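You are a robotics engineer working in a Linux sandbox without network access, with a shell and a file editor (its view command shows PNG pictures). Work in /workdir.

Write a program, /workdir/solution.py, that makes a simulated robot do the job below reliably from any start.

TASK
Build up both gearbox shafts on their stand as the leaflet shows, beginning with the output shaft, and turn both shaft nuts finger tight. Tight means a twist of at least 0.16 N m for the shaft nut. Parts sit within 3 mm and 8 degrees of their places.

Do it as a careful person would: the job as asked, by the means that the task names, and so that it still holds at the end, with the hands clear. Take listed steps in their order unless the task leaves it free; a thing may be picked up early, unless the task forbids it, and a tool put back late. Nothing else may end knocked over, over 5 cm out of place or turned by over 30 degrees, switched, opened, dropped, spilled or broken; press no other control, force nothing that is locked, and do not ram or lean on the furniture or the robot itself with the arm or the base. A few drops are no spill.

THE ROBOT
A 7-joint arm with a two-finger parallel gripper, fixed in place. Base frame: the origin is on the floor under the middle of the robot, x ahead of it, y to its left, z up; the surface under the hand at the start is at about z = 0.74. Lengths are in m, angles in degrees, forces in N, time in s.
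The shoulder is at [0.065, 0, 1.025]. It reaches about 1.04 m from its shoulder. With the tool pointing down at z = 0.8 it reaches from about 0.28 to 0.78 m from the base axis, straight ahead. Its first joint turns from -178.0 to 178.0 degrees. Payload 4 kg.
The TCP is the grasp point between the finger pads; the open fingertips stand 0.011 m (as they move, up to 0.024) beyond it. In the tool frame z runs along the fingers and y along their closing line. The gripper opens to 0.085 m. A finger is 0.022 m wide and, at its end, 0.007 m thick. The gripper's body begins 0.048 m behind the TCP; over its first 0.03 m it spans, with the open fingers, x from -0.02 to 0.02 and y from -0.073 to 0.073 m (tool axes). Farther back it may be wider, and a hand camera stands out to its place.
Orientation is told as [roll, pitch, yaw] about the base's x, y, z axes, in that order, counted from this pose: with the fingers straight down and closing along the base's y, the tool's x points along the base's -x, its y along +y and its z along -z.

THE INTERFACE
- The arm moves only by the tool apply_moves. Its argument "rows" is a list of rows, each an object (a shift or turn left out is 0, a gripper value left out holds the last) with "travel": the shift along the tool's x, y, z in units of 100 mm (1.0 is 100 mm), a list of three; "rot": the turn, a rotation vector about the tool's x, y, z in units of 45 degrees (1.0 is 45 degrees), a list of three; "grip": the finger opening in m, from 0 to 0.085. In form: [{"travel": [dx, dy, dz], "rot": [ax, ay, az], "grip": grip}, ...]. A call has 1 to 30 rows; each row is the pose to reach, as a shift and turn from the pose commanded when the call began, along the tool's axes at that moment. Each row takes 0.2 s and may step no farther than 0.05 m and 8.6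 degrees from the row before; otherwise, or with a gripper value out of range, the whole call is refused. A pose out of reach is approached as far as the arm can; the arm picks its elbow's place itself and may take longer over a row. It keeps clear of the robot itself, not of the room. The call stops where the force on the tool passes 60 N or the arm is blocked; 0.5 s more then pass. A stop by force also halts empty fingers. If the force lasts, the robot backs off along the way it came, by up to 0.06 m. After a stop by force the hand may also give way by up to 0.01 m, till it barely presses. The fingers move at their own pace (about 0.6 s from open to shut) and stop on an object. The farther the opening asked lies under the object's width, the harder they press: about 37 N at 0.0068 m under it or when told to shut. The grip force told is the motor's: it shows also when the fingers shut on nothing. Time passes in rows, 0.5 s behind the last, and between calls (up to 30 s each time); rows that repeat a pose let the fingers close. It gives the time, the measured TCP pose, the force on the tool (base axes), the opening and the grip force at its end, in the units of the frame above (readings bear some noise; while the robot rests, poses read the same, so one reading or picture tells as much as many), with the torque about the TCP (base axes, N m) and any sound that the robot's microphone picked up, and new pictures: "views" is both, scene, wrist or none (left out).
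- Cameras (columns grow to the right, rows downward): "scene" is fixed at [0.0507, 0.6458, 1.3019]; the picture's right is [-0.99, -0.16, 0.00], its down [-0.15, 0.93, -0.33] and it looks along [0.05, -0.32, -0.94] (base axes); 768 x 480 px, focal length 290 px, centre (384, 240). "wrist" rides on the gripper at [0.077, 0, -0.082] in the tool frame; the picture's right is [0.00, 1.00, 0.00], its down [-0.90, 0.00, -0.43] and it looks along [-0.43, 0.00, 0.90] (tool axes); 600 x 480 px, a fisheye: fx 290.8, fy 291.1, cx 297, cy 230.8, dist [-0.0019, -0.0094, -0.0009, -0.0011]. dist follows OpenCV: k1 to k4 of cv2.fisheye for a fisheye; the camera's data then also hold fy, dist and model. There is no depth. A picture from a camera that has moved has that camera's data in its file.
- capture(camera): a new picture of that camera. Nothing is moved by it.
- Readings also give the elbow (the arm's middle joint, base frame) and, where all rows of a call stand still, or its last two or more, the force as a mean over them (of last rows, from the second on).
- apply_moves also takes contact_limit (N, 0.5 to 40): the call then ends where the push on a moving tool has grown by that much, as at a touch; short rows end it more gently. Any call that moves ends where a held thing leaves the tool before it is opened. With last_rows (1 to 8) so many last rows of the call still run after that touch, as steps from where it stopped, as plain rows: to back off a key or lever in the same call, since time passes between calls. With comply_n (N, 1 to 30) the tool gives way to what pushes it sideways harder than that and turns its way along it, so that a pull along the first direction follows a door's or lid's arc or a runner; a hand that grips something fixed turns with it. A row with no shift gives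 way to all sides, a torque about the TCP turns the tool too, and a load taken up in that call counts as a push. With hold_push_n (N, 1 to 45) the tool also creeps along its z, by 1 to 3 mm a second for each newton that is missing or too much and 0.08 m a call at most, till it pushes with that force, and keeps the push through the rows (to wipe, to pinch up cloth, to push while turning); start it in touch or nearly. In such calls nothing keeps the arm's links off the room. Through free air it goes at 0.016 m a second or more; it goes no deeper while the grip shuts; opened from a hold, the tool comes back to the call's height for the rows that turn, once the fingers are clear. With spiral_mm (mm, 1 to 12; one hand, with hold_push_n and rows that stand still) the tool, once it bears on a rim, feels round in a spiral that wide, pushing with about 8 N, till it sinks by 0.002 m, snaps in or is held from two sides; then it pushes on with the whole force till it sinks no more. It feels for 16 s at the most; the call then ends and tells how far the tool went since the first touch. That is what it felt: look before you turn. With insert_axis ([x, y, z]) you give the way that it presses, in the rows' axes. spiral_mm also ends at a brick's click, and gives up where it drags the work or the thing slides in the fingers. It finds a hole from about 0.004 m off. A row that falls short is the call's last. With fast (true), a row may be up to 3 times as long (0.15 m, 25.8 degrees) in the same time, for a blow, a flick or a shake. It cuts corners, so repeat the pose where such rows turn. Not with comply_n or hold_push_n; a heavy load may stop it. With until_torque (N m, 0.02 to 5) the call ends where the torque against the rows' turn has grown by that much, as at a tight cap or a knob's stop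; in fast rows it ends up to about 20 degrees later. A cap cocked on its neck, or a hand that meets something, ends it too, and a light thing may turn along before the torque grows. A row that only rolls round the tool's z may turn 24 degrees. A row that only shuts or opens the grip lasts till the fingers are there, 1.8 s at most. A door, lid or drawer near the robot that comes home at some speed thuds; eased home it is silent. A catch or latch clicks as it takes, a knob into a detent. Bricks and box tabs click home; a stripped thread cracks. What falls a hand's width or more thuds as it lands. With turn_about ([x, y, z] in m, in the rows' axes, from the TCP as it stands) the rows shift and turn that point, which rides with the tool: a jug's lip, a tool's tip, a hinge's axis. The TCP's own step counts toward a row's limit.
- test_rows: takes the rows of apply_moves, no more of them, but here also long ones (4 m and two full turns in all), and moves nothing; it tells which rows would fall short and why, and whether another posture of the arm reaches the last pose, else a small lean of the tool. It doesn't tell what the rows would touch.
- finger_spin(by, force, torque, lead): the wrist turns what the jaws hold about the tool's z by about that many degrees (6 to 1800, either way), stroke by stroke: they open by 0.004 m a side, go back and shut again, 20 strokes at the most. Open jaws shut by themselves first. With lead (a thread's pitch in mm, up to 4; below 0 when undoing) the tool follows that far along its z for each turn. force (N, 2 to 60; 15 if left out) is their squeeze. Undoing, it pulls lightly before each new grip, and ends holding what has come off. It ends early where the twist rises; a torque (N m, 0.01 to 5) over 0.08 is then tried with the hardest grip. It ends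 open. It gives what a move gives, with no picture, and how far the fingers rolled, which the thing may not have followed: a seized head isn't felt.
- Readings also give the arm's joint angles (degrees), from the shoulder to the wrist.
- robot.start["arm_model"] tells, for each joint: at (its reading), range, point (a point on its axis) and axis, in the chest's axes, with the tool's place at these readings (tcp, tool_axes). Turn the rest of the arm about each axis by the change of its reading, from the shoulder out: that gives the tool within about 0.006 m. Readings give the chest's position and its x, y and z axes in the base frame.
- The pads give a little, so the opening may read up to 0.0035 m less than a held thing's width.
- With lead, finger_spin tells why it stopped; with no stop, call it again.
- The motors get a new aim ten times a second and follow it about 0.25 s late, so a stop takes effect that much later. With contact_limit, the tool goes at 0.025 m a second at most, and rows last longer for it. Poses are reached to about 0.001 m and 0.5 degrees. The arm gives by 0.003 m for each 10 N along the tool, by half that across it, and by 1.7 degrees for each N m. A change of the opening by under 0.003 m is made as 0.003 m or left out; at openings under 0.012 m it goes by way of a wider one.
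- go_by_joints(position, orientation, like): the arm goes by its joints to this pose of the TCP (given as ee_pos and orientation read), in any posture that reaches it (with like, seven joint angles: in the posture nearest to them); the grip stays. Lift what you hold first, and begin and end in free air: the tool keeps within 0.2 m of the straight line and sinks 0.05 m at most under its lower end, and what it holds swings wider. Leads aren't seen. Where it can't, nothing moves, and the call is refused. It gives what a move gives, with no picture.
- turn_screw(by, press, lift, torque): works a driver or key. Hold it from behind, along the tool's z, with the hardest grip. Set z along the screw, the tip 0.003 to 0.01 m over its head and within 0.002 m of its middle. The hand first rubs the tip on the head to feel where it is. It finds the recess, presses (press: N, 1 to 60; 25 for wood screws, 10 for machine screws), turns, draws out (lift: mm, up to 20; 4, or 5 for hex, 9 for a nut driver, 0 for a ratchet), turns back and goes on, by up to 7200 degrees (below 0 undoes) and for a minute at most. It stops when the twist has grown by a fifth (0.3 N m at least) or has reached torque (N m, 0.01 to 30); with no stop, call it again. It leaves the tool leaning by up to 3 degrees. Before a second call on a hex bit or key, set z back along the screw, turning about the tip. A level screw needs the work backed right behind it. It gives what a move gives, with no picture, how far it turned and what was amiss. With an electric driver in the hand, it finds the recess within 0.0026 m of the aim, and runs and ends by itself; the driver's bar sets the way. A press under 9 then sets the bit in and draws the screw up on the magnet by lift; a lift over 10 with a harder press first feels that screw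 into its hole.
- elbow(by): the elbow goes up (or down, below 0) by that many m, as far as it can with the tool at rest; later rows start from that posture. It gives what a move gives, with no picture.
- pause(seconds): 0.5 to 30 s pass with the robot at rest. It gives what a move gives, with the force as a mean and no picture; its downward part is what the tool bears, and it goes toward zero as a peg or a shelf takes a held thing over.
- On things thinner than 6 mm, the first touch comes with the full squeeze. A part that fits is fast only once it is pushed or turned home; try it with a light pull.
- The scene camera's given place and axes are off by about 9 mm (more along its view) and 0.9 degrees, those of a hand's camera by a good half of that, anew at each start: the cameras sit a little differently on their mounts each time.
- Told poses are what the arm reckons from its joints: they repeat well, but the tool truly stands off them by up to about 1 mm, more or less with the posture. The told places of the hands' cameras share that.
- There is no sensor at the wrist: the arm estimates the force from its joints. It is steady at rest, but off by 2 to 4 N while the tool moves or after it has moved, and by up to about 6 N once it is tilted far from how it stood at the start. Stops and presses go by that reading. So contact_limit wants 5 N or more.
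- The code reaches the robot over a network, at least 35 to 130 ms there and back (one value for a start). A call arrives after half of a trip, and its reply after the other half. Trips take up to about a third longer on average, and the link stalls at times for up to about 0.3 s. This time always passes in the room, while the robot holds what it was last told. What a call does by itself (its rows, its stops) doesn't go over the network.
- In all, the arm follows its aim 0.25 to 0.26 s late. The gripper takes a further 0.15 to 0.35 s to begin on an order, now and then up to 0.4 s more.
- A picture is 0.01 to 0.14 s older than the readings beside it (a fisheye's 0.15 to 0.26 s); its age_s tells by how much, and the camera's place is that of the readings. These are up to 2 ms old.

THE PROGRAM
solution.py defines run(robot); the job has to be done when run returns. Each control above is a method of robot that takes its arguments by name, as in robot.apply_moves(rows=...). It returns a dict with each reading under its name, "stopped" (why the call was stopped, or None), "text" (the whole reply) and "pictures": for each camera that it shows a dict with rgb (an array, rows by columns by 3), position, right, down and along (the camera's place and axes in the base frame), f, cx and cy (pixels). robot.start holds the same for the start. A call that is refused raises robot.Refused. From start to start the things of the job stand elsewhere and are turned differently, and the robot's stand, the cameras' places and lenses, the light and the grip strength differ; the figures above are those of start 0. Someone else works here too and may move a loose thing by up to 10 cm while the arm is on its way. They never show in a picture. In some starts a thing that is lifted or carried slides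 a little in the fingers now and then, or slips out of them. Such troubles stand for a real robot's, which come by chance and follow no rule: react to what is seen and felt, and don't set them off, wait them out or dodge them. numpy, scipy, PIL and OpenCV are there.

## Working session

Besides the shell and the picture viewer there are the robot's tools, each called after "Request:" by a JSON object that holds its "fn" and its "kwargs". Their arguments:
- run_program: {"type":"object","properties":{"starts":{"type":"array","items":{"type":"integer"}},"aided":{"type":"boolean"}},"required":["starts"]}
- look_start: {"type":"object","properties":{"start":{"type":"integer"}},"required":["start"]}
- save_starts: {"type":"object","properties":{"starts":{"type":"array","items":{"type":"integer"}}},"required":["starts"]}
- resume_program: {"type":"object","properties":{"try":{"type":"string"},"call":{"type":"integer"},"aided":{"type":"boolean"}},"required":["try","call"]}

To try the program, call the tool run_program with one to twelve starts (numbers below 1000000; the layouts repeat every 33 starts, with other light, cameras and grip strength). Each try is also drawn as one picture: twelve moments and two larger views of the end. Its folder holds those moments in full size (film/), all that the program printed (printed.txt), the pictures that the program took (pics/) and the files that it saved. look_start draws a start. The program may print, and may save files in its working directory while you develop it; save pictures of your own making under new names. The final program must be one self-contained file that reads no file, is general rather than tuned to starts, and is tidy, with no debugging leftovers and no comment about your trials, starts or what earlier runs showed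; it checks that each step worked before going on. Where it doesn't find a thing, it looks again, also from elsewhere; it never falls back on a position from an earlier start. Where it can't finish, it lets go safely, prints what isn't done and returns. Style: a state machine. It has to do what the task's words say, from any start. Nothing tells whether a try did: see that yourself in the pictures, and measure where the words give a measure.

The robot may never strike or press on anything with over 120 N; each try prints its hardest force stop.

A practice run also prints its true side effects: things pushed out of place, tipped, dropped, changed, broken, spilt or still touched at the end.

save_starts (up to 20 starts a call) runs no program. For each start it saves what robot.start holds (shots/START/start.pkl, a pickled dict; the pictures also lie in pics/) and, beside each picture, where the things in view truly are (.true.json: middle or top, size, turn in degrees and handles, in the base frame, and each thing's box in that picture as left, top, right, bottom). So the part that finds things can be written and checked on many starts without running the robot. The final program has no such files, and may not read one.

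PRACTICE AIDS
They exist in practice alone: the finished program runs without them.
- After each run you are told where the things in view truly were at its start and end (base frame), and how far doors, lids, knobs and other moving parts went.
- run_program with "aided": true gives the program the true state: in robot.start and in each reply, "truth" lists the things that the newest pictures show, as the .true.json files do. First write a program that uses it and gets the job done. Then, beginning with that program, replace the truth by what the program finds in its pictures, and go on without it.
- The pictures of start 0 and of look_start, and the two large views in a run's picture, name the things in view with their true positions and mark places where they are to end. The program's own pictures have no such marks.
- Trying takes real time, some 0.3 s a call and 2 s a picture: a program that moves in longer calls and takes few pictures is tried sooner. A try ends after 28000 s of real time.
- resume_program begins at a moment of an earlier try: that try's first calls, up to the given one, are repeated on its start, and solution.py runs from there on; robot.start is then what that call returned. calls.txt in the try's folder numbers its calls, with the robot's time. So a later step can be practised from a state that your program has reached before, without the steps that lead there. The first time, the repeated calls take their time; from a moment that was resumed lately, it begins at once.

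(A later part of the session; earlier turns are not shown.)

```bash
cd /workdir && ls -la . src dev data data/runs && wc -l src/*.py && cat build.sh
```

```text
.:
total 116
drwxr-xr-x 10 agent agent  4096 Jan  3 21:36 .
drwxr-xr-x 22 root  root   4096 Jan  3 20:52 ..
drwxr-xr-x  2 agent agent  4096 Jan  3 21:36 __pycache__
-rwxr-xr-x  1 agent agent   253 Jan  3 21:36 build.sh
drwxr-xr-x  3 agent agent  4096 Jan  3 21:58 data
drwxr-xr-x  2 agent agent  4096 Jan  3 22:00 dev
drwxr-xr-x  2 agent agent  4096 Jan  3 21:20 pics
drwxr-xr-x 22 agent agent  4096 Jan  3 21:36 runs
drwxr-xr-x 35 agent agent  4096 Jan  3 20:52 shots
-rw-r--r--  1 agent agent 64382 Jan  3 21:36 solution.py
drwxr-xr-x  2 agent agent  4096 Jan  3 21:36 src
drwxr-xr-x  3 agent agent  4096 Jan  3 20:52 start0
-rw-r--r--  1 agent agent   595 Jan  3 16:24 stats.py

data:
total 67852
drwxr-xr-x  3 agent agent    4096 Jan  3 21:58 .
drwxr-xr-x 10 agent agent    4096 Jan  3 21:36 ..
-rw-r--r--  1 agent agent    3332 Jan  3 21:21 calib.pkl
-rw-r--r--  1 agent agent    3332 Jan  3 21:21 calib_old.pkl
-rw-r--r--  1 agent agent   31476 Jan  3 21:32 found.pkl
-rw-r--r--  1 agent agent  245742 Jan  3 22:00 paints.pkl
drwxr-xr-x  2 agent agent    4096 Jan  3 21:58 runs
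-rw-r--r--  1 agent agent 6915852 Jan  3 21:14 survey_0.pkl
-rw-r--r--  1 agent agent 6915852 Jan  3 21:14 survey_1.pkl
-rw-r--r--  1 agent agent 6915852 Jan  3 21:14 survey_13.pkl
-rw-r--r--  1 agent agent 6915852 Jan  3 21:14 survey_17.pkl
-rw-r--r--  1 agent agent 6915852 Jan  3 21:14 survey_21.pkl
-rw-r--r--  1 agent agent 6915852 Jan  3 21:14 survey_30.pkl
-rw-r--r--  1 agent agent 6915852 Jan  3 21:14 survey_31.pkl
-rw-r--r--  1 agent agent 6915852 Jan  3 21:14 survey_4.pkl
-rw-r--r--  1 agent agent 6915852 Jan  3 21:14 survey_6.pkl
-rw-r--r--  1 agent agent 6915852 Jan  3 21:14 survey_9.pkl

data/runs:
total 56016
drwxr-xr-x 2 agent agent     4096 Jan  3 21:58 .
drwxr-xr-x 3 agent agent     4096 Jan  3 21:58 ..
-rw-r--r-- 1 agent agent    16649 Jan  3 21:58 011_start0.log
-rw-r--r-- 1 agent agent 11927429 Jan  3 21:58 011_start0.pkl
-rw-r--r-- 1 agent agent    16429 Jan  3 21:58 011_start1.log
-rw-r--r-- 1 agent agent 16167981 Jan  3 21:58 011_start1.pkl
-rw-r--r-- 1 agent agent    18236 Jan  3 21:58 011_start21.log
-rw-r--r-- 1 agent agent 15051257 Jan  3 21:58 011_start21.pkl
-rw-r--r-- 1 agent agent    15588 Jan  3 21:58 011_start30.log
-rw-r--r-- 1 agent agent 14119190 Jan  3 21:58 011_start30.pkl

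dev:
total 128
drwxr-xr-x  2 agent agent 4096 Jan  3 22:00 .
drwxr-xr-x 10 agent agent 4096 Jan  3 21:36 ..
-rw-r--r--  1 agent agent  740 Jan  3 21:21 a1.py
-rw-r--r--  1 agent agent  846 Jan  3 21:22 a2.py
-rw-r--r--  1 agent agent 3060 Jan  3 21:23 a3.py
-rw-r--r--  1 agent agent 2458 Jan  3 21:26 a4.py
-rw-r--r--  1 agent agent  541 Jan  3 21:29 a5.py
-rw-r--r--  1 agent agent  630 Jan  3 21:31 a6.py
-rw-r--r--  1 agent agent 2489 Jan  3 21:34 a7.py
-rw-r--r--  1 agent agent  756 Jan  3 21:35 a8.py
-rw-r--r--  1 agent agent  407 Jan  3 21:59 b1.py
-rw-r--r--  1 agent agent 2364 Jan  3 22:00 b2.py
-rw-r--r--  1 agent agent  741 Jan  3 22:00 b3.py
-rw-r--r--  1 agent agent 2323 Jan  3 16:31 ba.py
-rw-r--r--  1 agent agent 1338 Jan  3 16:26 cam.py
-rw-r--r--  1 agent agent  637 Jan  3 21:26 em.py
-rw-r--r--  1 agent agent 4712 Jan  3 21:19 geom.py
-rw-r--r--  1 agent agent  176 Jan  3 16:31 h0.npy
-rw-r--r--  1 agent agent  121 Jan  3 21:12 head.py
-rw-r--r--  1 agent agent 3920 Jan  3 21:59 lib.py
-rw-r--r--  1 agent agent 4375 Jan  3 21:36 logger.py
-rw-r--r--  1 agent agent 1442 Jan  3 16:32 meas.py
-rw-r--r--  1 agent agent 1763 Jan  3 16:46 rough.json
-rw-r--r--  1 agent agent 2667 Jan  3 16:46 rough.py
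-rw-r--r--  1 agent agent 1545 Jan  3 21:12 rough_tab.py
-rw-r--r--  1 agent agent  667 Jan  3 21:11 t1.py
-rw-r--r--  1 agent agent 1331 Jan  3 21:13 t2.py
-rw-r--r--  1 agent agent 7119 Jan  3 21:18 v0.py
-rw-r--r--  1 agent agent 1700 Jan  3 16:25 xlib.py

src:
total 88
drwxr-xr-x  2 agent agent  4096 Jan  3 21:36 .
drwxr-xr-x 10 agent agent  4096 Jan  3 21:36 ..
-rw-r--r--  1 agent agent   289 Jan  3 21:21 10_header.py
-rw-r--r--  1 agent agent  2006 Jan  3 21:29 20_geometry.py
-rw-r--r--  1 agent agent  3258 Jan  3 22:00 25_paints.py
-rw-r--r--  1 agent agent  5476 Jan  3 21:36 30_camera.py
-rw-r--r--  1 agent agent  6806 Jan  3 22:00 35_shapes.py
-rw-r--r--  1 agent agent  2967 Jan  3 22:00 36_parts.py
-rw-r--r--  1 agent agent  7105 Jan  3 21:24 40_stand.py
-rw-r--r--  1 agent agent  7739 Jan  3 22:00 45_finding.py
-rw-r--r--  1 agent agent  4942 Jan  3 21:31 50_arm.py
-rw-r--r--  1 agent agent  9055 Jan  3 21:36 60_planning.py
-rw-r--r--  1 agent agent 10512 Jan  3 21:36 70_job.py
   12 src/10_header.py
   70 src/20_geometry.py
   51 src/25_paints.py
  103 src/30_camera.py
  115 src/35_shapes.py
   42 src/36_parts.py
  126 src/40_stand.py
  152 src/45_finding.py
  115 src/50_arm.py
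  155 src/60_planning.py
  240 src/70_job.py
 1181 total
#!/bin/bash
# ./build.sh            final program;  ./build.sh dev [extra.py]  with the logger
cd /workdir; cat src/*.py > solution.py
if [ "$1" = dev ]; then cat $2 dev/logger.py >> solution.py; fi
python -m py_compile solution.py && wc -l solution.py
```

```bash
cd /workdir && cat src/10_header.py src/20_geometry.py src/25_paints.py src/30_camera.py src/35_shapes.py src/36_parts.py
```

```text
"""Builds up both gearbox shafts on their stand and turns their nuts finger tight.

Lengths are in m and angles in degrees unless a comment says otherwise.
"""
import itertools

import cv2
import numpy as np
from scipy.spatial.transform import Rotation

TABLE_Z = 0.74
MAX_OPENING = 0.085


# ---------------------------------------------------------------- geometry

UP = np.array([0.0, 0.0, 1.0])
TOOL_DOWN = np.diag([-1.0, 1.0, -1.0])


def unit(vector):
    return vector / (np.linalg.norm(vector, axis=-1, keepdims=True) + 1e-12)


def turn(axis, degrees):
    return cv2.Rodrigues(unit(np.asarray(axis, float)) * np.radians(degrees))[0]


def angle_between(a, b):
    return np.degrees(np.arccos(np.clip(unit(a) @ unit(b), -1, 1)))


def swing(a, b):
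    """The shortest rotation that takes direction a to direction b."""
    axis = np.cross(a, b)
    if np.linalg.norm(axis) < 1e-9:
        axis = np.cross(a, [1.0, 0.1, 0.0])
    return turn(axis, angle_between(a, b))


def wrap(degrees):
    return (degrees + 180) % 360 - 180


def bearing_of(vector):
    return np.degrees(np.arctan2(vector[1], vector[0]))


class Pose:
    """A place and three axes (the columns of rot)."""

    def __init__(self, pos=(0, 0, 0), rot=np.eye(3)):
        self.pos = np.array(pos, float)
        self.rot = np.array(rot, float)

    @property
    def axis(self):
        return self.rot[:, 2]

    def __matmul__(self, other):
        return Pose(self.pos + self.rot @ other.pos, self.rot @ other.rot)

    def inverse(self):
        return Pose(-self.pos @ self.rot, self.rot.T)

    def to_world(self, points):
        return np.asarray(points) @ self.rot.T + self.pos

    def to_local(self, points):
        return (np.asarray(points) - self.pos) @ self.rot

    def shifted(self, shift):
        return Pose(self.pos + shift, self.rot)

    def nudged(self, step):
        """Shifted by step[:3] (m) and turned by step[3:] (rad), both along its own axes."""
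        return self @ Pose(step[:3], cv2.Rodrigues(np.asarray(step[3:], float))[0])

    def gap_to(self, other):
        """Distance (m) and angle (degrees) to another pose."""
        cosine = (np.trace(self.rot.T @ other.rot) - 1) / 2
        return np.linalg.norm(other.pos - self.pos), np.degrees(np.arccos(np.clip(cosine, -1, 1)))


# ---------------------------------------------------------------- colours

# A colour is (lightness, red over blue, green over both), relative to the board. A paint has
# its usual colour, the way in which that changes from dull to gleaming, and the scatter about it.
PAINTS = {
    "red":        ((0.05, 0.82, -0.40), (0.10, -0.24, 0.11), (0.10, 0.05, 0.03)),
    "green":      ((0.08, -0.12, 0.62), (0.15, 0.02, -0.08), (0.12, 0.05, 0.08)),
    "orange":     ((0.34, 0.92, -0.11), (0.15, -0.25, 0.08), (0.08, 0.10, 0.04)),
    "yellow":     ((0.56, 0.58, 0.20), (0.05, 0.10, 0.04), (0.12, 0.05, 0.03)),
    "blue":       ((0.33, -0.53, -0.13), (0.02, 0.18, 0.04), (0.10, 0.05, 0.025)),
    "brass":      ((0.05, 0.78, 0.13), (0.40, -0.10, 0.03), (0.15, 0.15, 0.06)),
    "bronze":     ((0.05, 0.72, 0.08), (0.45, -0.17, 0.02), (0.15, 0.15, 0.06)),
    "zinc":       ((0.35, 0.55, 0.20), (0.25, -0.08, -0.02), (0.12, 0.08, 0.04)),
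    "zinc flank": ((-0.3, 0.65, 0.12), (0.35, -0.05, 0.02), (0.15, 0.15, 0.06)),
    "black":      ((-1.0, 0.02, 0.00), (0.45, 0.00, 0.00), (0.15, 0.10, 0.02)),
    "steel":      ((0.36, 0.05, -0.02), (0.00, 0.08, -0.04), (0.27, 0.06, 0.04)),
    "teeth":      ((-0.27, 0.10, -0.02), (0.45, 0.00, 0.00), (0.15, 0.17, 0.07)),
    "bore":       ((-1.1, 0.06, 0.00), (0.55, 0.00, 0.00), (0.15, 0.16, 0.03)),
    "gilt bore":  ((-1.0, 0.40, 0.03), (0.55, 0.25, 0.04), (0.20, 0.25, 0.05)),
    "flank":      ((-0.24, 0.2, -0.01), (0.30, -0.13, 0.00), (0.15, 0.12, 0.025)),
    "board":      ((0.14, 0.44, -0.02), (0.12, -0.04, 0.00), (0.04, 0.03, 0.012)),
    "table":      ((0.40, -0.01, 0.00), (0.22, 0.02, 0.00), (0.10, 0.06, 0.015)),
    "dim board":  ((-0.2, 0.50, -0.02), (0.20, -0.03, 0.00), (0.06, 0.06, 0.015)),
    "dim table":  ((-0.1, 0.02, 0.00), (0.22, 0.00, 0.00), (0.08, 0.09, 0.015)),
    "plate":      ((0.00, -0.42, -0.03), (0.05, 0.08, 0.00), (0.10, 0.04, 0.02)),
    "clutter":    ((-0.3, 0.10, 0.00), (0.00, 0.00, 0.00), (0.80, 0.50, 0.20)),
}
BACKGROUND = {"board": 0.4, "table": 0.22, "dim board": 0.12, "dim table": 0.12, "plate": 0.04, "clutter": 0.1}
PAINT_NAMES = [name for name in PAINTS if name not in BACKGROUND] + ["hole"]
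BOARD_TINT = np.array([1.28, 1.0, 0.78])


def colour_of(rgb):
    red, green, blue = np.moveaxis(rgb.astype(np.float32), -1, 0)
    light = (red + green + blue) / 3 + 0.15
    return np.stack([np.log(light), (red - blue) / light, (2 * green - red - blue) / light / 3**0.5], -1)


def paint_odds(colours):
    """For each paint, the log odds that a picture's colours are that paint and not the background."""
    chances = {}
    for name, (usual, gleam, scatter) in PAINTS.items():
        whiten = np.linalg.inv(np.linalg.cholesky(np.outer(gleam, gleam) + np.diag(np.square(scatter))))
        off = cv2.transform(colours, np.column_stack([whiten, -whiten @ usual]))
        spread = cv2.transform(off * off, np.array([[0.2, 0.2, 0.2, 1.0]]))
        chances[name] = float(np.linalg.det(whiten)) / np.square(spread * spread)
    background = sum(share * chances[name] for name, share in BACKGROUND.items())
    chances["hole"] = chances["black"] + background
    return np.array([np.clip(np.log(chances[name] / background), -3, 3) * 40 for name in PAINT_NAMES], np.int8)


# ---------------------------------------------------------------- pictures

def fingertip_reach(opening):
    """How far the fingertips stand beyond the TCP at an opening."""
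    return np.sqrt(0.0571**2 - (0.0376 - (MAX_OPENING - opening) / 2) ** 2) - 0.032


def box_corners(x, y, z):
    return np.array(list(itertools.product(x, y, z)))


class View:
    """A picture with its camera; mount corrects the camera's told place."""

    def __init__(self, picture, mount=Pose()):
        self.lens = {key: value for key, value in picture.items() if key != "rgb"}
        axes = np.stack([picture["right"], picture["down"], picture["along"]], 1)
        self.told = Pose(picture["position"], Rotation.from_matrix(axes).as_matrix())
        self.pose = self.told @ mount
        self.rgb = cv2.GaussianBlur(np.asarray(picture["rgb"], np.uint8), (0, 0), 0.6)
        self.clear = np.zeros(self.rgb.shape[:2], np.uint8)
        self.clear[4:-4, 4:-4] = 1
        if "dist" in self.lens:
            rows, columns = np.indices(self.clear.shape)
            self.clear[np.hypot(columns - self.lens["cx"], rows - self.lens["cy"]) > 288] = 0
        self.odds = None

    def project(self, points):
        lens = self.lens
        x, y, z = np.moveaxis(self.pose.to_local(points), -1, 0)
        if "dist" in lens:
            radius = np.hypot(x, y) + 1e-9
            angle = np.minimum(np.arctan2(radius, z), 1.5)
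            square, (k1, k2, k3, k4) = angle * angle, lens["dist"]
            scale = angle * (1 + square * (k1 + square * (k2 + square * (k3 + square * k4)))) / radius
        else:
            scale = 1 / np.maximum(z, 1e-3)
        return np.stack([lens["cx"] + lens["f"] * x * scale,
                         lens["cy"] + lens.get("fy", lens["f"]) * y * scale], -1).astype(np.float32)

    def sample(self, image, points):
        pixels = self.project(points)
        if pixels.size == 0:
            return np.zeros(pixels.shape[:-1] + image.shape[2:], np.float32)
        values = cv2.remap(image, pixels.reshape(len(pixels), -1, 2), None, cv2.INTER_LINEAR)
        return values.reshape(pixels.shape[:-1] + image.shape[2:]).astype(np.float32)

    def shows(self, points):
        return self.sample(self.clear, points) > 0.5

    def hide(self, points):
        """Marks the part of the picture that a convex body covers."""
        cv2.fillConvexPoly(self.clear, cv2.convexHull(np.round(self.project(points)).astype(np.int32)), 0)

    def hide_hand(self, tool, opening):
        pad, tip = opening / 2, fingertip_reach(opening)
        for side in (-1, 1):
            finger = box_corners((-0.0125, 0.0125), (pad - 0.001, pad + 0.016), (tip - 0.04, tip + 0.002))
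            knuckle = box_corners((-0.022, 0.022), (pad, pad + 0.034), (tip - 0.05, tip - 0.034))
            root = box_corners((-0.022, 0.022), (0.004, 0.075), (-0.09, -0.07))
            palm = box_corners((-0.022, 0.022), (0, 0.04), (-0.08, -0.045))
            for body in (finger, np.vstack([knuckle, root]), palm):
                self.hide(tool.to_world(body * [1, side, 1]))

    def read_paints(self, white):
        """Works out the paints' odds; what is hidden counts for nothing, and glare against none."""
        self.odds = paint_odds(colour_of(self.rgb / white)) * self.clear.astype(np.int8)
        glare = self.rgb.max(2) > 235
        self.odds[:, glare] = np.maximum(self.odds[:, glare], 0)

    def find_edges(self, points, tangents, tints, reach):
        """Looks across each model edge for the picture's edge, up to reach pixels away.

        A tint is the change of colour that is expected across the edge, or zero for any change.
        Gives the directions across (pixels per m), the offsets (pixels) and the edges' clarity (0 to 1).
        """
        sight = points - self.pose.pos
        pixel = np.linalg.norm(sight, axis=1, keepdims=True) / self.lens["f"]
        across = unit(np.cross(sight, tangents))
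        offsets = np.arange(-reach - 2, reach + 3.0)
        probes = (points[:, None, None] + (across * pixel)[:, None, None] * offsets[:, None, None]
                  + (tangents * pixel)[:, None, None] * np.array([[-0.8], [0.8]]))
        colours = self.sample(self.rgb, probes).mean(2)
        change = (colours[:, 2:] - colours[:, :-2]) / 2
        slope = np.where(tints.any(1)[:, None], np.maximum((change * tints[:, None]).sum(2), 0),
                         np.linalg.norm(change, axis=2))
        before, peak, after, offsets = slope[:, :-2], slope[:, 1:-1], slope[:, 2:], offsets[2:-2]
        height = peak * ((peak >= before) & (peak >= after))
        clarity = height / (height + 2 + 0.03 * colours[:, 2:-2].mean(2))
        best = np.arange(len(points)), (clarity**2 * np.exp(-(offsets / reach) ** 2 / 2)).argmax(1)
        fine = (before[best] - after[best]) / (before[best] - 2 * peak[best] + after[best] - 1e-6) / 2
        return across / pixel, offsets[best[1]] + np.clip(fine, -0.5, 0.5), clarity[best] ** 2


def robust_solve(slopes, offsets, weights, reach, stiffness, gone=0.0):
    """The step that best explains the offsets, with strays weighed down and a spring on the way gone."""
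    step = np.zeros(slopes.shape[1])
    for spread in (reach, reach / 2, reach / 4, reach / 4):
        weighed = slopes * (weights / (1 + ((offsets - slopes @ step) / spread) ** 2))[:, None]
        step = np.linalg.solve(weighed.T @ slopes + np.diag(stiffness), weighed.T @ offsets - np.multiply(stiffness, gone))
    return step


# ---------------------------------------------------------------- the parts' shapes

TINTS = {"red": (0.8, -0.45, -0.35), "green": (-0.7, 0.7, 0.0), "orange": (0.7, 0.0, -0.7),
         "yellow": (0.35, 0.45, -0.8), "blue": (-0.7, 0.0, 0.7)}


class Shape:
    """A part that is round (or six-sided) about its z, with its middle at the origin.

    The outline goes from the top of the bore outward and round, as corners of
    (radius in mm, height in mm, paint of the face that follows, how plain an edge the corner makes).
    The band is where the jaws take it: (width, lowest height, highest height) in mm.
    """

    def __init__(self, name, band, outline, either_way_up=False, hexagonal=False):
        self.name, self.either_way_up, self.hexagonal = name, either_way_up, hexagonal
        corners = np.array([corner[:2] for corner in outline]) / 1000
        self.bore, (self.radius, self.height) = corners[:, 0].min(), corners.max(0)
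        self.corners = corners - [0, self.height / 2]
        self.paints = [corner[2] for corner in outline]
        self.key_paint = next(paint for paint in PAINTS if paint in self.paints)
        self.width = band[0] / 1000
        self.band = np.array(band[1:]) / 1000 - self.height / 2
        if hexagonal:
            self.radius /= np.cos(np.pi / 6)
        self.section = np.zeros((200, 200), np.uint8)
        cv2.fillPoly(self.section, [np.round(self.corners * 4000 + [0, 100]).astype(np.int32)], 1)
        self.section = cv2.erode(self.section, np.ones((3, 3)))
        self.make_faces()
        self.make_edges([corner[3] for corner in outline])
        self.drums = [(max(a[0], b[0]), b[1], a[1]) for a, b in zip(self.corners, self.corners[1:]) if a[1] - b[1] > 0.002]
        self.hull = np.vstack([self.faces[0]] + [self.ring(*corner, 24)[0] for corner in self.corners])

    def ring(self, radius, height, count):
        """Points round the axis with their outward directions."""
        angles = (np.arange(count) + 0.5) * 2 * np.pi / count
        facing = np.round(angles * 3 / np.pi) * np.pi / 3 if self.hexagonal and radius > 1.1 * self.bore else angles
        radii = radius / np.cos(angles - facing)
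        return (np.stack([radii * np.cos(angles), radii * np.sin(angles), 0 * angles + height], 1),
                np.stack([np.cos(facing), np.sin(facing), 0 * angles], 1))

    def make_faces(self):
        rings, top, bottom = [], self.corners[0], self.corners[-1]
        holes = [(top, top * [0, 1], "hole"), (bottom * [0, 1], bottom, "hole")]
        for a, b, paint in [*zip(self.corners, np.roll(self.corners, -1, 0), self.paints), *holes]:
            length, (run, rise) = np.linalg.norm(b - a), unit(b - a)
            count = int(np.ceil(length / 0.006))
            for share in (np.arange(count) + 0.5) / count:
                radius, height = a + (b - a) * share
                points, outward = self.ring(radius, height, 24)
                area = 2 * np.pi * radius / 24 * length / count
                rings.append((points, (UP * run - outward * rise) * area, [PAINT_NAMES.index(paint)] * 24))
        self.faces = [np.concatenate(column) for column in zip(*rings)]

    def make_edges(self, weights):
        lines, flanks = [], []
        for i, (radius, height) in enumerate(self.corners):
            above = self.corners[i - 1]
            flanks += [(max(radius, above[0]), z, 0.2 if self.paints[i - 1] == "teeth" else 1.0)
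                       for z in np.arange(height + 0.002, above[1], 0.003)]
            if weights[i]:
                points, outward = self.ring(radius, height, 36)
                tint = np.subtract(TINTS.get(self.paints[i], (0, 0, 0)), TINTS.get(self.paints[i - 1], (0, 0, 0)))
                lines.append((points, np.cross(UP, outward), outward, np.tile(tint, (36, 1)), np.full(36, weights[i])))
        if self.hexagonal:
            for angle, height in itertools.product(range(30, 360, 60), np.linspace(-0.3, 0.3, 4) * self.height):
                outward = turn(UP, angle)[:, 0]
                lines.append(([outward * self.radius + UP * height], [UP], [outward], [np.zeros(3)], [1.0]))
        self.edges, self.flanks = [np.concatenate(column) for column in zip(*lines)], np.array(flanks)

    def unhidden(self, points, eye):
        """Which of its own points the part leaves in sight of the eye."""
        steps = np.array([0.001, 0.002, 0.004, 0.0065, 0.009, 0.012, 0.015, 0.018, 0.022, 0.026, 0.03, 0.035, 0.04])
        x, y, z = np.moveaxis(points[:, None] + unit(eye - points)[:, None] * steps[:, None], -1, 0)
        radius = np.hypot(x, y)
        if self.hexagonal:
            flat = np.maximum(abs(x), abs(x) / 2 + abs(y) * np.sqrt(0.75))
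            radius = np.where(flat > self.bore + 0.001, flat, radius)
        rows, columns = np.clip(z * 4000 + 100.5, 0, 199), np.minimum(radius * 4000 + 0.5, 199)
        return ~self.section[rows.astype(int), columns.astype(int)].any(1)

    def faces_seen(self, eye):
        """Points on the faces that the eye sees, their seen areas and their paints."""
        points, normals, paints = self.faces
        areas = (normals * unit(eye - points)).sum(1)
        keep = np.flatnonzero(areas > 0)
        keep = keep[self.unhidden(points[keep], eye)]
        return points[keep], areas[keep], paints[keep]

    def edges_seen(self, eye):
        """Points on the edges that the eye sees, with tangents, tints and weights."""
        lines = [self.edges]
        distance = np.hypot(*eye[:2])
        if not self.hexagonal and distance > 1.5 * self.radius:
            radii, heights, weights = self.flanks.T
            for side in (-1, 1):
                angles = np.arctan2(eye[1], eye[0]) + side * np.arccos(radii / distance)
                outward = np.stack([np.cos(angles), np.sin(angles), 0 * angles], 1)
                lines.append((outward * radii[:, None] + UP * heights[:, None], UP + 0 * outward, outward, 0 * outward, weights))
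        points, tangents, outward, tints, weights = (np.concatenate(column) for column in zip(*lines))
        tints = tints * np.sign((np.cross(points - eye, tangents) * outward).sum(1, keepdims=True))
        keep = self.unhidden(points, eye)
        return points[keep], tangents[keep], tints[keep], weights[keep]

    def depth_below(self, pose):
        """How far the part reaches below its middle."""
        radii = self.corners[:, 0] * (1.07 if self.hexagonal else 1)
        return (radii * np.hypot(*pose.axis[:2]) - self.corners[:, 1] * pose.axis[2]).max()

    def room_from(self, points):
        """How far points of its own frame are from the part, with the bore taken as filled."""
        x, y, z = np.moveaxis(points, -1, 0)
        return np.min([np.max([np.hypot(x, y) - radius, low - z, z - high], 0) for radius, low, high in self.drums], 0)


def pinion(colour, radius):
    return Shape(f"{colour} ringed pinion", (2 * radius, 0, 18), [
        (12.8, 17.3, "steel", 0.5), (radius - 7.8, 18.3, colour, 1), (radius - 4.8, 18.3, "teeth", 1),
        (radius - 0.3, 17.7, "teeth", 0), (radius - 0.8, 0, "steel", 0), (12.8, 0.6, "bore", 0.4)])


BEARING = Shape("ball bearing", (52, 0, 15), [
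    (12.7, 14, "steel", 0.5), (16.6, 15.1, "red", 1), (21.2, 15.1, "steel", 1), (26, 14.6, "flank", 0.7),
    (25.8, 0, "steel", 0.2), (13.1, 0.3, "bore", 0.4)], either_way_up=True)
BUSH = Shape("needle bush", (31.4, 0, 36), [
    (12.6, 36, "brass", 1), (15.7, 35.7, "bronze", 1), (15.6, 0.3, "brass", 1), (12.8, 0, "gilt bore", 0.5)],
    either_way_up=True)
GREEN_GEAR = Shape("green ringed gear", (51, 21, 31), [
    (15.8, 35.5, "steel", 0.7), (20.4, 35.5, "flank", 0.2), (20.5, 30.5, "teeth", 0), (25, 30.5, "teeth", 0),
    (25, 20.4, "steel", 0), (29.9, 20.5, "green", 1), (37, 20.5, "teeth", 1), (41.7, 19.5, "teeth", 0),
    (41, 0, "steel", 0), (16.5, 0.3, "bore", 0.4)])
ORANGE_GEAR = Shape("orange ringed gear", (73, 9, 26), [
    (15.9, 35.8, "steel", 0.7), (22, 35.8, "flank", 0.7), (21.8, 26, "steel", 0), (24.8, 26.6, "orange", 1),
    (32.1, 26.6, "teeth", 1), (36.7, 25.5, "teeth", 0), (36.2, 9, "steel", 0), (21, 9, "flank", 0),
    (20, 0, "steel", 0), (16.1, 1, "bore", 0.4)])
BAULK_RING = Shape("baulk ring", (56.8, 0, 8.7), [
    (20.7, 7.9, "brass", 1), (27.2, 8.7, "brass", 1), (27.3, 0, "brass", 0.1), (21.8, 0, "brass", 0.5)])
HUB = Shape("synchro hub", (60, 4.5, 19.5), [
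    (12.7, 23.3, "steel", 1), (20.3, 23.3, "flank", 1), (21.9, 20.2, "black", 1), (30, 19.3, "black", 1),
    (29.8, 5, "black", 1), (21.9, 4, "flank", 0), (20.3, 0, "steel", 0), (13, 0.7, "bore", 0.4)], either_way_up=True)
SPACER = Shape("spacer sleeve", (33.8, 0, 16), [
    (12.8, 15, "black", 1), (15, 16, "black", 0), (17, 15.5, "black", 1), (16.9, 0.5, "black", 1),
    (15, 0, "black", 0), (12.8, 1, "black", 0.7)], either_way_up=True)
NUT = Shape("shaft nut", (30, 0, 14), [
    (10.2, 14, "zinc", 1), (15.1, 13.6, "zinc flank", 1), (14.8, 0, "zinc", 0.6), (10.6, 0.2, "gilt bore", 0.4)],
    either_way_up=True, hexagonal=True)
YELLOW_PINION, RED_PINION, BLUE_PINION = pinion("yellow", 22.5), pinion("red", 26), pinion("blue", 29.5)

# The leaflet's steps: the shaft, the part, and the height of the seated part's foot over the board in mm.
STEPS = [("output", BEARING, 22), ("output", BUSH, 37), ("output", GREEN_GEAR, 37), ("output", BAULK_RING, 68),
         ("output", HUB, 73), ("output", BAULK_RING, 93.5), ("output", BUSH, 97.5), ("output", ORANGE_GEAR, 97.5),
         ("output", BEARING, 133.5), ("output", NUT, 149),
         ("input", BEARING, 22), ("input", YELLOW_PINION, 37), ("input", SPACER, 55), ("input", RED_PINION, 71),
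         ("input", SPACER, 89), ("input", BLUE_PINION, 105), ("input", BEARING, 123), ("input", NUT, 139)]
SHAPES = list(dict.fromkeys(shape for _, shape, _ in STEPS))
```

```bash
cd /workdir && cat src/40_stand.py src/45_finding.py src/50_arm.py
```

```text
# ---------------------------------------------------------------- the stand and its board

# The stand's frame: x from the output to the input shaft, y toward the leaflet, z up from the board's top.
BOARD_Z = TABLE_Z + 0.012
BOARD_MIDDLE, BOARD_HALF = np.array([0.0, -0.03, 0.0]), np.array([0.4185, 0.159])
PLATE_MIDDLE, PLATE_HALF = np.array([0.0, 0.0, 0.0115]), np.array([0.115, 0.06])
SHAFT_TIPS = {"output": np.array([-0.068, 0.0, 0.16]), "input": np.array([0.068, 0.0, 0.149])}
SHAFT_RADIUS, TIP_RADIUS, THREAD_LENGTH = 0.0125, 0.0104, 0.014
COLLAR_RADIUS, COLLAR_TOP = 0.024, 0.017


def beyond(points, middle, half):
    """How far points of the stand's frame lie outside a rectangle (below 0 inside)."""
    return (abs(points - middle)[..., :2] - half).max(-1)


def floor_under(stand, points):
    """The height of the plate, board or table under points."""
    local = stand.to_local(points)
    return (TABLE_Z + (BOARD_Z - TABLE_Z) * (beyond(local, BOARD_MIDDLE, BOARD_HALF) < 0)
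            + PLATE_MIDDLE[2] * (beyond(local, PLATE_MIDDLE, PLATE_HALF) < 0))


def grid(xs, ys, z):
    x, y = np.meshgrid(xs, ys)
    return np.stack([x, y, 0 * x + z], -1)


def spot_stand(views):
    """The stand's rough pose, from its blue plate on the brown board; None if they don't show."""
    points = grid(*[np.arange(-1.1, 1.1, 0.01)] * 2, BOARD_Z + 0.005)
    blue, brown, count = np.zeros((3,) + points.shape[:2], np.float32)
    for view in views:
        colours = view.sample(view.rgb, points)
        seen = view.shows(points) & (colours.max(-1) > 35)
        red, green, azure = np.moveaxis(np.log(colours + 8), -1, 0)
        blue += seen * np.clip((azure - red - 0.3) / 0.2, 0, 1)
        brown += seen * np.clip((red - azure - 0.15) / 0.15, 0, 1) * (abs(green - (red + azure) / 2) < 0.15)
        count += seen
    blue, brown = blue / np.maximum(count, 1), brown / np.maximum(count, 1)
    within_reach = abs(np.hypot(points[..., 0], points[..., 1]) - 0.55) < 0.3
    best, stand = 0.6, None
    for yaw in range(0, 360, 4):
        local = grid(*[np.arange(-50, 51) * 0.01] * 2, 0) @ turn(UP, yaw)
        plate, off_board = beyond(local, PLATE_MIDDLE, PLATE_HALF) < 0, beyond(local, BOARD_MIDDLE, BOARD_HALF)
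        plate, board, rim = (mask / mask.sum() for mask in (plate, (off_board < 0) & ~plate, abs(off_board - 0.02) < 0.02))
        match = (cv2.filter2D(blue, -1, plate - board) + cv2.filter2D(brown, -1, board - rim)) * within_reach
        if match.max() > best:
            x, y, _ = points.reshape(-1, 3)[match.argmax()]
            best, stand = match.max(), Pose([x, y, BOARD_Z], turn(UP, yaw))
    return stand


def rectangle_edges(middle, half, spacing):
    """Points along a rectangle with their tangents and outward directions."""
    sides = []
    for outward in np.array([[1.0, 0, 0], [-1, 0, 0], [0, 1, 0], [0, -1, 0]]):
        tangent = np.cross(UP, outward)
        length = abs(tangent[:2]) @ half - 2 * spacing
        points = middle + outward * (abs(outward[:2]) @ half) + np.arange(-length, length, spacing)[:, None] * tangent
        sides.append((points, tangent + 0 * points, outward + 0 * points))
    return [np.concatenate(column) for column in zip(*sides)]


def stand_edges(eye, coarse):
    """Points on the bare stand's outlines that the eye sees, with their tangents and tints."""
    points, tangents, outward = rectangle_edges(PLATE_MIDDLE, PLATE_HALF, 0.006)
    lines = [(points, tangents, outward, np.tile(np.negative(TINTS["blue"]), (len(points), 1)))]
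    if not coarse:
        points, tangents, outward = rectangle_edges(BOARD_MIDDLE, BOARD_HALF, 0.015)
        lines.append((points, tangents, outward, 0 * points))
        ring = np.array([turn(UP, angle)[:, 0] for angle in range(0, 360, 12)])
        for tip in SHAFT_TIPS.values():
            foot = tip * [1, 1, 0]
            for circle in (foot + UP * COLLAR_TOP + ring * COLLAR_RADIUS, tip + ring * TIP_RADIUS):
                lines.append((circle, np.cross(UP, ring), ring, 0 * ring))
            distance = np.hypot(*(eye - foot)[:2])
            for side in (-1, 1) if distance > 0.05 else ():
                outward = turn(UP, bearing_of(eye - foot) + side * np.degrees(np.arccos(SHAFT_RADIUS / distance)))[:, 0]
                points = foot + outward * SHAFT_RADIUS + np.linspace(0.03, 0.125, 16)[:, None] * UP
                lines.append((points, UP + 0 * points, outward + 0 * points, 0 * points))
    points, tangents, outward, tints = (np.concatenate(column) for column in zip(*lines))
    keep = coarse | ((unit(eye - points) * outward).sum(1) < 0.03)
    for tip in SHAFT_TIPS.values():
        shares = np.linspace(0, 1, 30)[:, None, None] * ((tip[2] - points[:, 2:]) / (eye[2] - points[:, 2:]))
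        passes = np.linalg.norm((points + (eye - points) * shares - tip)[..., :2], axis=2)
        keep &= (passes.min(0) > 0.015) | (passes[0] < 0.015)
    tints = tints * np.sign((np.cross(points - eye, tangents) * outward).sum(1, keepdims=True))
    return points[keep], tangents[keep], tints[keep]


def fit_stand(views, stand):
    """Fits the stand's pose and the camera's mount to the views; also gives the share of edges that match."""
    mount = Pose()
    for reach in (25, 25, 12, 6, 4, 3, 3, 2, 2):
        found = []
        for view in views:
            points, tangents, tints = stand_edges(stand.to_local(view.pose.pos), coarse=reach > 6)
            seen = view.shows(stand.to_world(points))
            points = stand.to_world(points[seen])
            across, offsets, clarity = view.find_edges(points, tangents[seen] @ stand.rot.T, tints[seen], reach)
            slopes = np.hstack([(across @ stand.rot)[:, :2], np.cross(points - stand.pos, across)[:, 2:],
                                -across @ view.pose.rot, -np.cross(points - view.pose.pos, across) @ view.pose.rot])
            found.append((slopes, offsets, clarity))
        slopes, offsets, clarity = (np.concatenate(column) for column in zip(*found))
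        step = robust_solve(slopes, offsets, clarity, reach, [1e3, 1e3, 10] + [1e5] * 3 + [3e4] * 3)
        stand, mount = stand.nudged([step[0], step[1], 0, 0, 0, step[2]]), mount.nudged(step[3:])
        for view in views:
            view.pose = view.told @ mount
    return stand, mount, np.mean((abs(offsets) < 1) & (clarity > 0.1))


def white_of(view, stand):
    """What a grey as light as the board looks like in a view; None if too little board shows."""
    points = grid(np.arange(-0.4, 0.4, 0.01), np.arange(-0.14, 0.12, 0.01), 0).reshape(-1, 3)
    points = stand.to_world(points[beyond(points, PLATE_MIDDLE, PLATE_HALF) > 0.015])
    points = points[view.shows(points) & (unit(view.pose.pos - points)[:, 2] > 0.5)]
    return np.median(view.sample(view.rgb, points), 0) / BOARD_TINT if len(points) > 150 else None


def hide_shafts(view, stand):
    for tip in SHAFT_TIPS.values():
        view.hide(stand.to_world(tip + box_corners((-0.014, 0.014), (-0.014, 0.014), (0.002, 0.02 - tip[2]))))
        view.hide(stand.to_world(tip * [1, 1, 0] + box_corners((-0.025, 0.025), (-0.025, 0.025), (0.012, 0.02))))


# ---------------------------------------------------------------- finding the parts

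def likeness(shape, pose, shifts, views):
    """How well the part explains the views' colours at each shift from a pose, and the area that it covers."""
    total, covered = np.zeros(len(shifts)), 1e-9
    for view in views:
        points, areas, paints = shape.faces_seen(pose.to_local(view.pose.pos))
        _, height, width = view.odds.shape
        pixels = np.round(view.project(pose.to_world(points))).astype(np.int32) @ np.int32([1, width])
        moves = np.round(view.project(pose.pos + shifts) - view.project(pose.pos)).astype(np.int32) @ np.int32([1, width])
        areas = (areas / np.sum((view.pose.pos - pose.pos) ** 2)).astype(np.float32)
        total += areas @ view.odds.take((paints * height * width + pixels)[:, None] + moves, mode="clip") / 40
        covered += areas @ view.clear.take(pixels, mode="clip")
    return total, covered


def best_match(shape, poses, shifts, views):
    totals = np.array([likeness(shape, pose, shifts, views)[0] for pose in poses])
    pose, shift = np.unravel_index(totals.argmax(), totals.shape)
    return poses[pose].shifted(shifts[shift])


def leeway(frame, shift, tilt):
    """The motions left to a fit: so many mm along and degrees about the axes of a frame."""
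    return np.kron(np.eye(2), frame) * np.concatenate([np.divide(shift, 1000), np.radians(tilt)])


def fit_edges(shape, pose, views, motions, reaches=(4, 3, 2, 2)):
    """Moves a pose till the part's edges lie on those in the views; also gives the share that do."""
    gone = np.zeros(6)
    for reach in reaches:
        found = []
        for view in views:
            points, tangents, tints, weights = shape.edges_seen(pose.to_local(view.pose.pos))
            points = pose.to_world(points)
            across, offsets, clarity = view.find_edges(points, tangents @ pose.rot.T, tints, reach)
            slopes = np.hstack([across, np.cross(points - pose.pos, across)]) @ motions
            found.append((slopes, offsets, clarity, weights * view.shows(points)))
        slopes, offsets, clarity, weights = (np.concatenate(column) for column in zip(*found))
        step = robust_solve(slopes, offsets, clarity * weights, reach, np.ones(6), gone)
        gone += step
        pose = Pose(pose.pos + motions[:3] @ step, cv2.Rodrigues(motions[3:] @ step)[0] @ pose.rot)
    return pose, weights @ (clarity / (1 + (offsets - slopes @ step) ** 2)) / (weights.sum() + 1e-9)


def tilt_of(pose):
    return angle_between(pose.axis, UP)


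def resting(shape, pos, rot, floor):
    pose = Pose(pos, rot)
    return pose.shifted(UP * (floor + shape.depth_below(pose) - pos[2]))


def ways_to_lie(shape, spot, stand):
    """Poses in which a part may lie about a spot (flat, on its side, leaning), each set with its motions."""
    floors = set(floor_under(stand, spot + disc(0.03, 0.01)))
    flat = [(0, 0, floor) for floor in floors]
    on_side = [(90, way, floor) for way in range(0, 180 if shape.either_way_up else 360, 20) for floor in floors]
    leaning = [(tilt, way, min(floors)) for tilt in (22, 42) for way in range(0, 360, 45)]
    sliding, free = leeway(np.eye(3), (4, 4, 0.1), (0, 0, 15)), leeway(np.eye(3), (4, 4, 3), (15, 15, 15))
    for leans, motions in ((flat, sliding), (on_side, free if shape.hexagonal else sliding), (leaning, free)):
        yield [resting(shape, spot, stand.rot @ turn(UP, way) @ turn([0, 1, 0], tilt) @ turn(UP, spin), floor)
               for tilt, way, floor in leans for spin in ((0, 20, 40) if shape.hexagonal else [0])], motions


def is_borne(shape, pose, stand):
    """Whether the table, board and plate alone would keep a part in a pose."""
    points = pose.to_world(shape.hull)
    gaps = points[:, 2] - floor_under(stand, points)
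    near_edge = np.ptp(floor_under(stand, points[:, None] + disc(0.003, 0.003)), axis=1) > 0
    touching = (points - pose.pos)[(gaps < 0.003) | (near_edge & (gaps < 0.015))]
    return (len(touching) > 0 and gaps[~near_edge].min() > -0.003
            and all((touching @ turn(UP, way)[:, 0]).max() > -0.003 for way in range(0, 360, 45)))


def shows_teeth(shape, pose, views):
    """Whether the brightness ripples along a part's upper rim."""
    rim = pose.to_world(shape.ring(shape.radius - 0.002, shape.height / 2, 128)[0])
    ripples = []
    for view in views:
        light = np.log(view.sample(view.rgb, rim).mean(1) + 20)
        ripples.append(np.linalg.norm(np.fft.rfft(light)[18:27]) / 64)
    return np.mean(ripples) > 0.04


def disc(radius, spacing):
    steps = np.arange(-round(radius / spacing), round(radius / spacing) + 1) * spacing
    points = grid(steps, steps, 0).reshape(-1, 3)
    return points[np.linalg.norm(points, axis=1) < radius + spacing / 2]


class Part:
    """A part at a pose; the score tells how plainly the views showed it."""

    def __init__(self, shape, pose, score=0.0):
        self.shape, self.pose, self.score = shape, pose, score

    def overlaps(self, other):
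        return np.linalg.norm((self.pose.pos - other.pose.pos)[:2]) < 0.75 * (self.shape.radius + other.shape.radius)


def fit_part(shape, poses, shifts, motions, views):
    """The part as it fits the views best, starting from any of the poses at any of the shifts."""
    pose, support = fit_edges(shape, best_match(shape, poses, shifts, views), views, motions)
    total, covered = likeness(shape, pose, np.zeros((1, 3)), views)
    nearness = sum(1 / np.sum((view.pose.pos - pose.pos) ** 2) for view in views)
    part = Part(shape, pose, support * total[0] / nearness * 1e4)
    part.support, part.quality = support, total[0] / covered
    return part


def fit_lying_part(shape, spot, views, stand):
    fits = []
    for poses, motions in ways_to_lie(shape, spot, stand):
        part = fit_part(shape, [best_match(shape, poses, disc(0.018, 0.003), views)], disc(0.003, 0.001), motions, views)
        if not is_borne(shape, part.pose, stand) or 0.5 < min(tilt_of(part.pose), abs(tilt_of(part.pose) - 90)) < 13:
            part.score *= 0.75
        if shape.key_paint == "red" and shows_teeth(shape, part.pose, views) != ("teeth" in shape.paints):
            part.score *= 0.6
        fits.append(part)
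    return max(fits, key=lambda part: part.score)


def likely_spots(shape, views, points):
    """The places on a grid of 3 mm where the views show much of a part's telltale paint."""
    found, weight = 0, 1e-9
    for view in views:
        nearness = view.shows(points) * unit(view.pose.pos - points)[..., 2] ** 6
        painted = (view.odds[PAINT_NAMES.index(shape.key_paint)] > 60).astype(np.float32)
        found, weight = found + nearness * view.sample(painted, points), weight + nearness
    size = 2 * round(shape.radius / 0.003 + 1) + 1
    area = cv2.filter2D(found / (weight + 0.02) * 0.003**2, -1, cv2.getStructuringElement(cv2.MORPH_ELLIPSE, (size, size)))
    area = cv2.GaussianBlur(area, (0, 0), 2)
    return points[(area >= cv2.dilate(area, np.ones((9, 9)))) & (area > 70e-6)]


def find_parts(views, stand, points):
    """The loose parts that the views show over a grid of places."""
    fits, parts = [], []
    for shape in SHAPES:
        for spot in likely_spots(shape, views, points):
            near = [view for view in views if view.shows(spot + disc(0.02, 0.01)).mean() > 0.7]
            if near:
                near.sort(key=lambda view: np.linalg.norm(view.pose.pos - spot))
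                fits.append(fit_lying_part(shape, spot, near[:3], stand))
    for part in sorted(fits, key=lambda part: -part.score):
        if part.score > 3.5 and part.support > 0.28 and part.quality > 0.6 and not any(map(part.overlaps, parts)):
            parts.append(part)
    return parts


# ---------------------------------------------------------------- the arm

SHOULDER = np.array([0.06, 0.0, 1.025])
UPPER_ARM, FOREARM, WRIST_TO_TCP = 0.421, 0.314, 0.31
CAMERA_ON_TOOL = np.array([0.077, 0.0, -0.082])


def tool_pose(pos, direction, roll):
    """The tool at pos, pointing along direction; at roll 0 its camera faces the robot."""
    yaw = bearing_of(pos - SHOULDER) + 180 + roll
    return Pose(pos, swing(-UP, direction) @ turn(UP, yaw) @ TOOL_DOWN)


def roll_of(pose):
    upright = swing(pose.axis, -UP) @ pose.rot
    return wrap(bearing_of(upright[:, 0]) - bearing_of(pose.pos - SHOULDER))


def posture(pose):
    """Shoulder-to-wrist distance and the joint angles that reach a pose with the elbow up."""
    wrist = pose.pos - WRIST_TO_TCP * pose.axis - SHOULDER
    span = np.linalg.norm(wrist)
    out = unit(wrist * [1, 1, 0])
    side = np.array([-out[1], out[0], 0.0])
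    elbow = np.arccos(np.clip((span**2 - UPPER_ARM**2 - FOREARM**2) / (2 * UPPER_ARM * FOREARM), -1, 1))
    lift = np.arccos(wrist[2] / span) - np.arctan2(FOREARM * np.sin(elbow), UPPER_ARM + FOREARM * np.cos(elbow))
    forearm = out * np.sin(lift + elbow) + UP * np.cos(lift + elbow)
    hinge = unit(np.cross(forearm, pose.axis))
    twist = np.arctan2(np.cross(hinge, side) @ forearm, hinge @ side)
    bend = np.arccos(np.clip(forearm @ pose.axis, -1, 1))
    roll = np.arctan2(hinge @ pose.rot[:, 0], -hinge @ pose.rot[:, 1])
    return span, np.degrees([np.arctan2(out[1], out[0]), lift, 0, elbow, twist, bend, roll])


def in_reach(pose, slack=False):
    """Whether the arm reaches a pose with some margin (a smaller one with slack, for poses on the way)."""
    span, joints = posture(pose)
    return (0.262 - 0.003 * slack < span < 0.722 + 0.004 * slack
            and (abs(joints[4:]) < np.array([150, 108, 155]) + 4 * slack).all())


def blend(start, goal, share):
    """A pose between two others, turning the way round that the wrist allows."""
    pos = start.pos + (goal.pos - start.pos) * share
    direction = unit(start.axis + (goal.axis - start.axis) * share)
    first, last = roll_of(start), roll_of(goal)
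    if abs(wrap(last - first)) < 30:
        last = first + wrap(last - first)
    return tool_pose(pos, direction, first + (last - first) * share)


def path_through(poses, step):
    """Poses from the first (left out) through the others, at most a step or a row's turn apart."""
    path = []
    for start, goal in zip(poses, poses[1:]):
        distance, angle = start.gap_to(goal)
        count = int(max(distance / step, angle / 7)) + 1
        while True:
            leg = [blend(start, goal, i / count) for i in range(count + 1)]
            if max(a.gap_to(b)[1] for a, b in zip(leg, leg[1:])) < 8:
                break
            count += 1 + count // 8
        path += leg[1:]
    return path


class Arm:
    """The robot's controls in terms of poses in the base frame."""

    def __init__(self, robot):
        self.robot = robot
        self.note(robot.start)

    def note(self, reply):
        self.reply = reply
        rot = Rotation.from_euler("xyz", reply["orientation"], degrees=True).as_matrix()
        self.pose = Pose(reply["ee_pos"], rot @ TOOL_DOWN)
        self.opening = reply["grip_width"]
        self.joints = np.array(reply["joint angles"])
        return reply

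    def move(self, *goals, step=0.04, grip=None, **options):
        """Goes through the goals in rows of at most step; tells whether it got to the last."""
        path = path_through([self.pose, *goals], step)
        origin = self.pose
        for first in range(0, len(path), 30):
            rows = []
            for pose in path[first:first + 30]:
                change = origin.inverse() @ pose
                rot = Rotation.from_matrix(change.rot).as_rotvec(degrees=True)
                rows.append({"travel": (change.pos * 10).tolist(), "rot": (rot / 45).tolist()})
                if grip is not None:
                    rows[-1]["grip"] = float(grip)
            self.note(self.robot.apply_moves(rows=rows, **options))
            origin = path[first + len(rows) - 1]
            distance, angle = self.pose.gap_to(origin)
            if self.reply["stopped"] or distance > 0.01 or angle > 3:
                return False
        return True

    def grip(self, opening):
        opening = float(np.clip(opening, 0, MAX_OPENING))
        self.note(self.robot.apply_moves(rows=[{"grip": opening}] * 2))

    def go_by_joints(self, pose):
        """Goes to a pose in free air, with the elbow up."""
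        angles = Rotation.from_matrix(pose.rot @ TOOL_DOWN).as_euler("xyz", degrees=True)
        try:
            self.note(self.robot.go_by_joints(position=pose.pos.tolist(), orientation=angles.tolist(),
                                              like=posture(pose)[1].tolist()))
        except self.robot.Refused:
            return False
        return self.pose.gap_to(pose)[0] < 0.01
```

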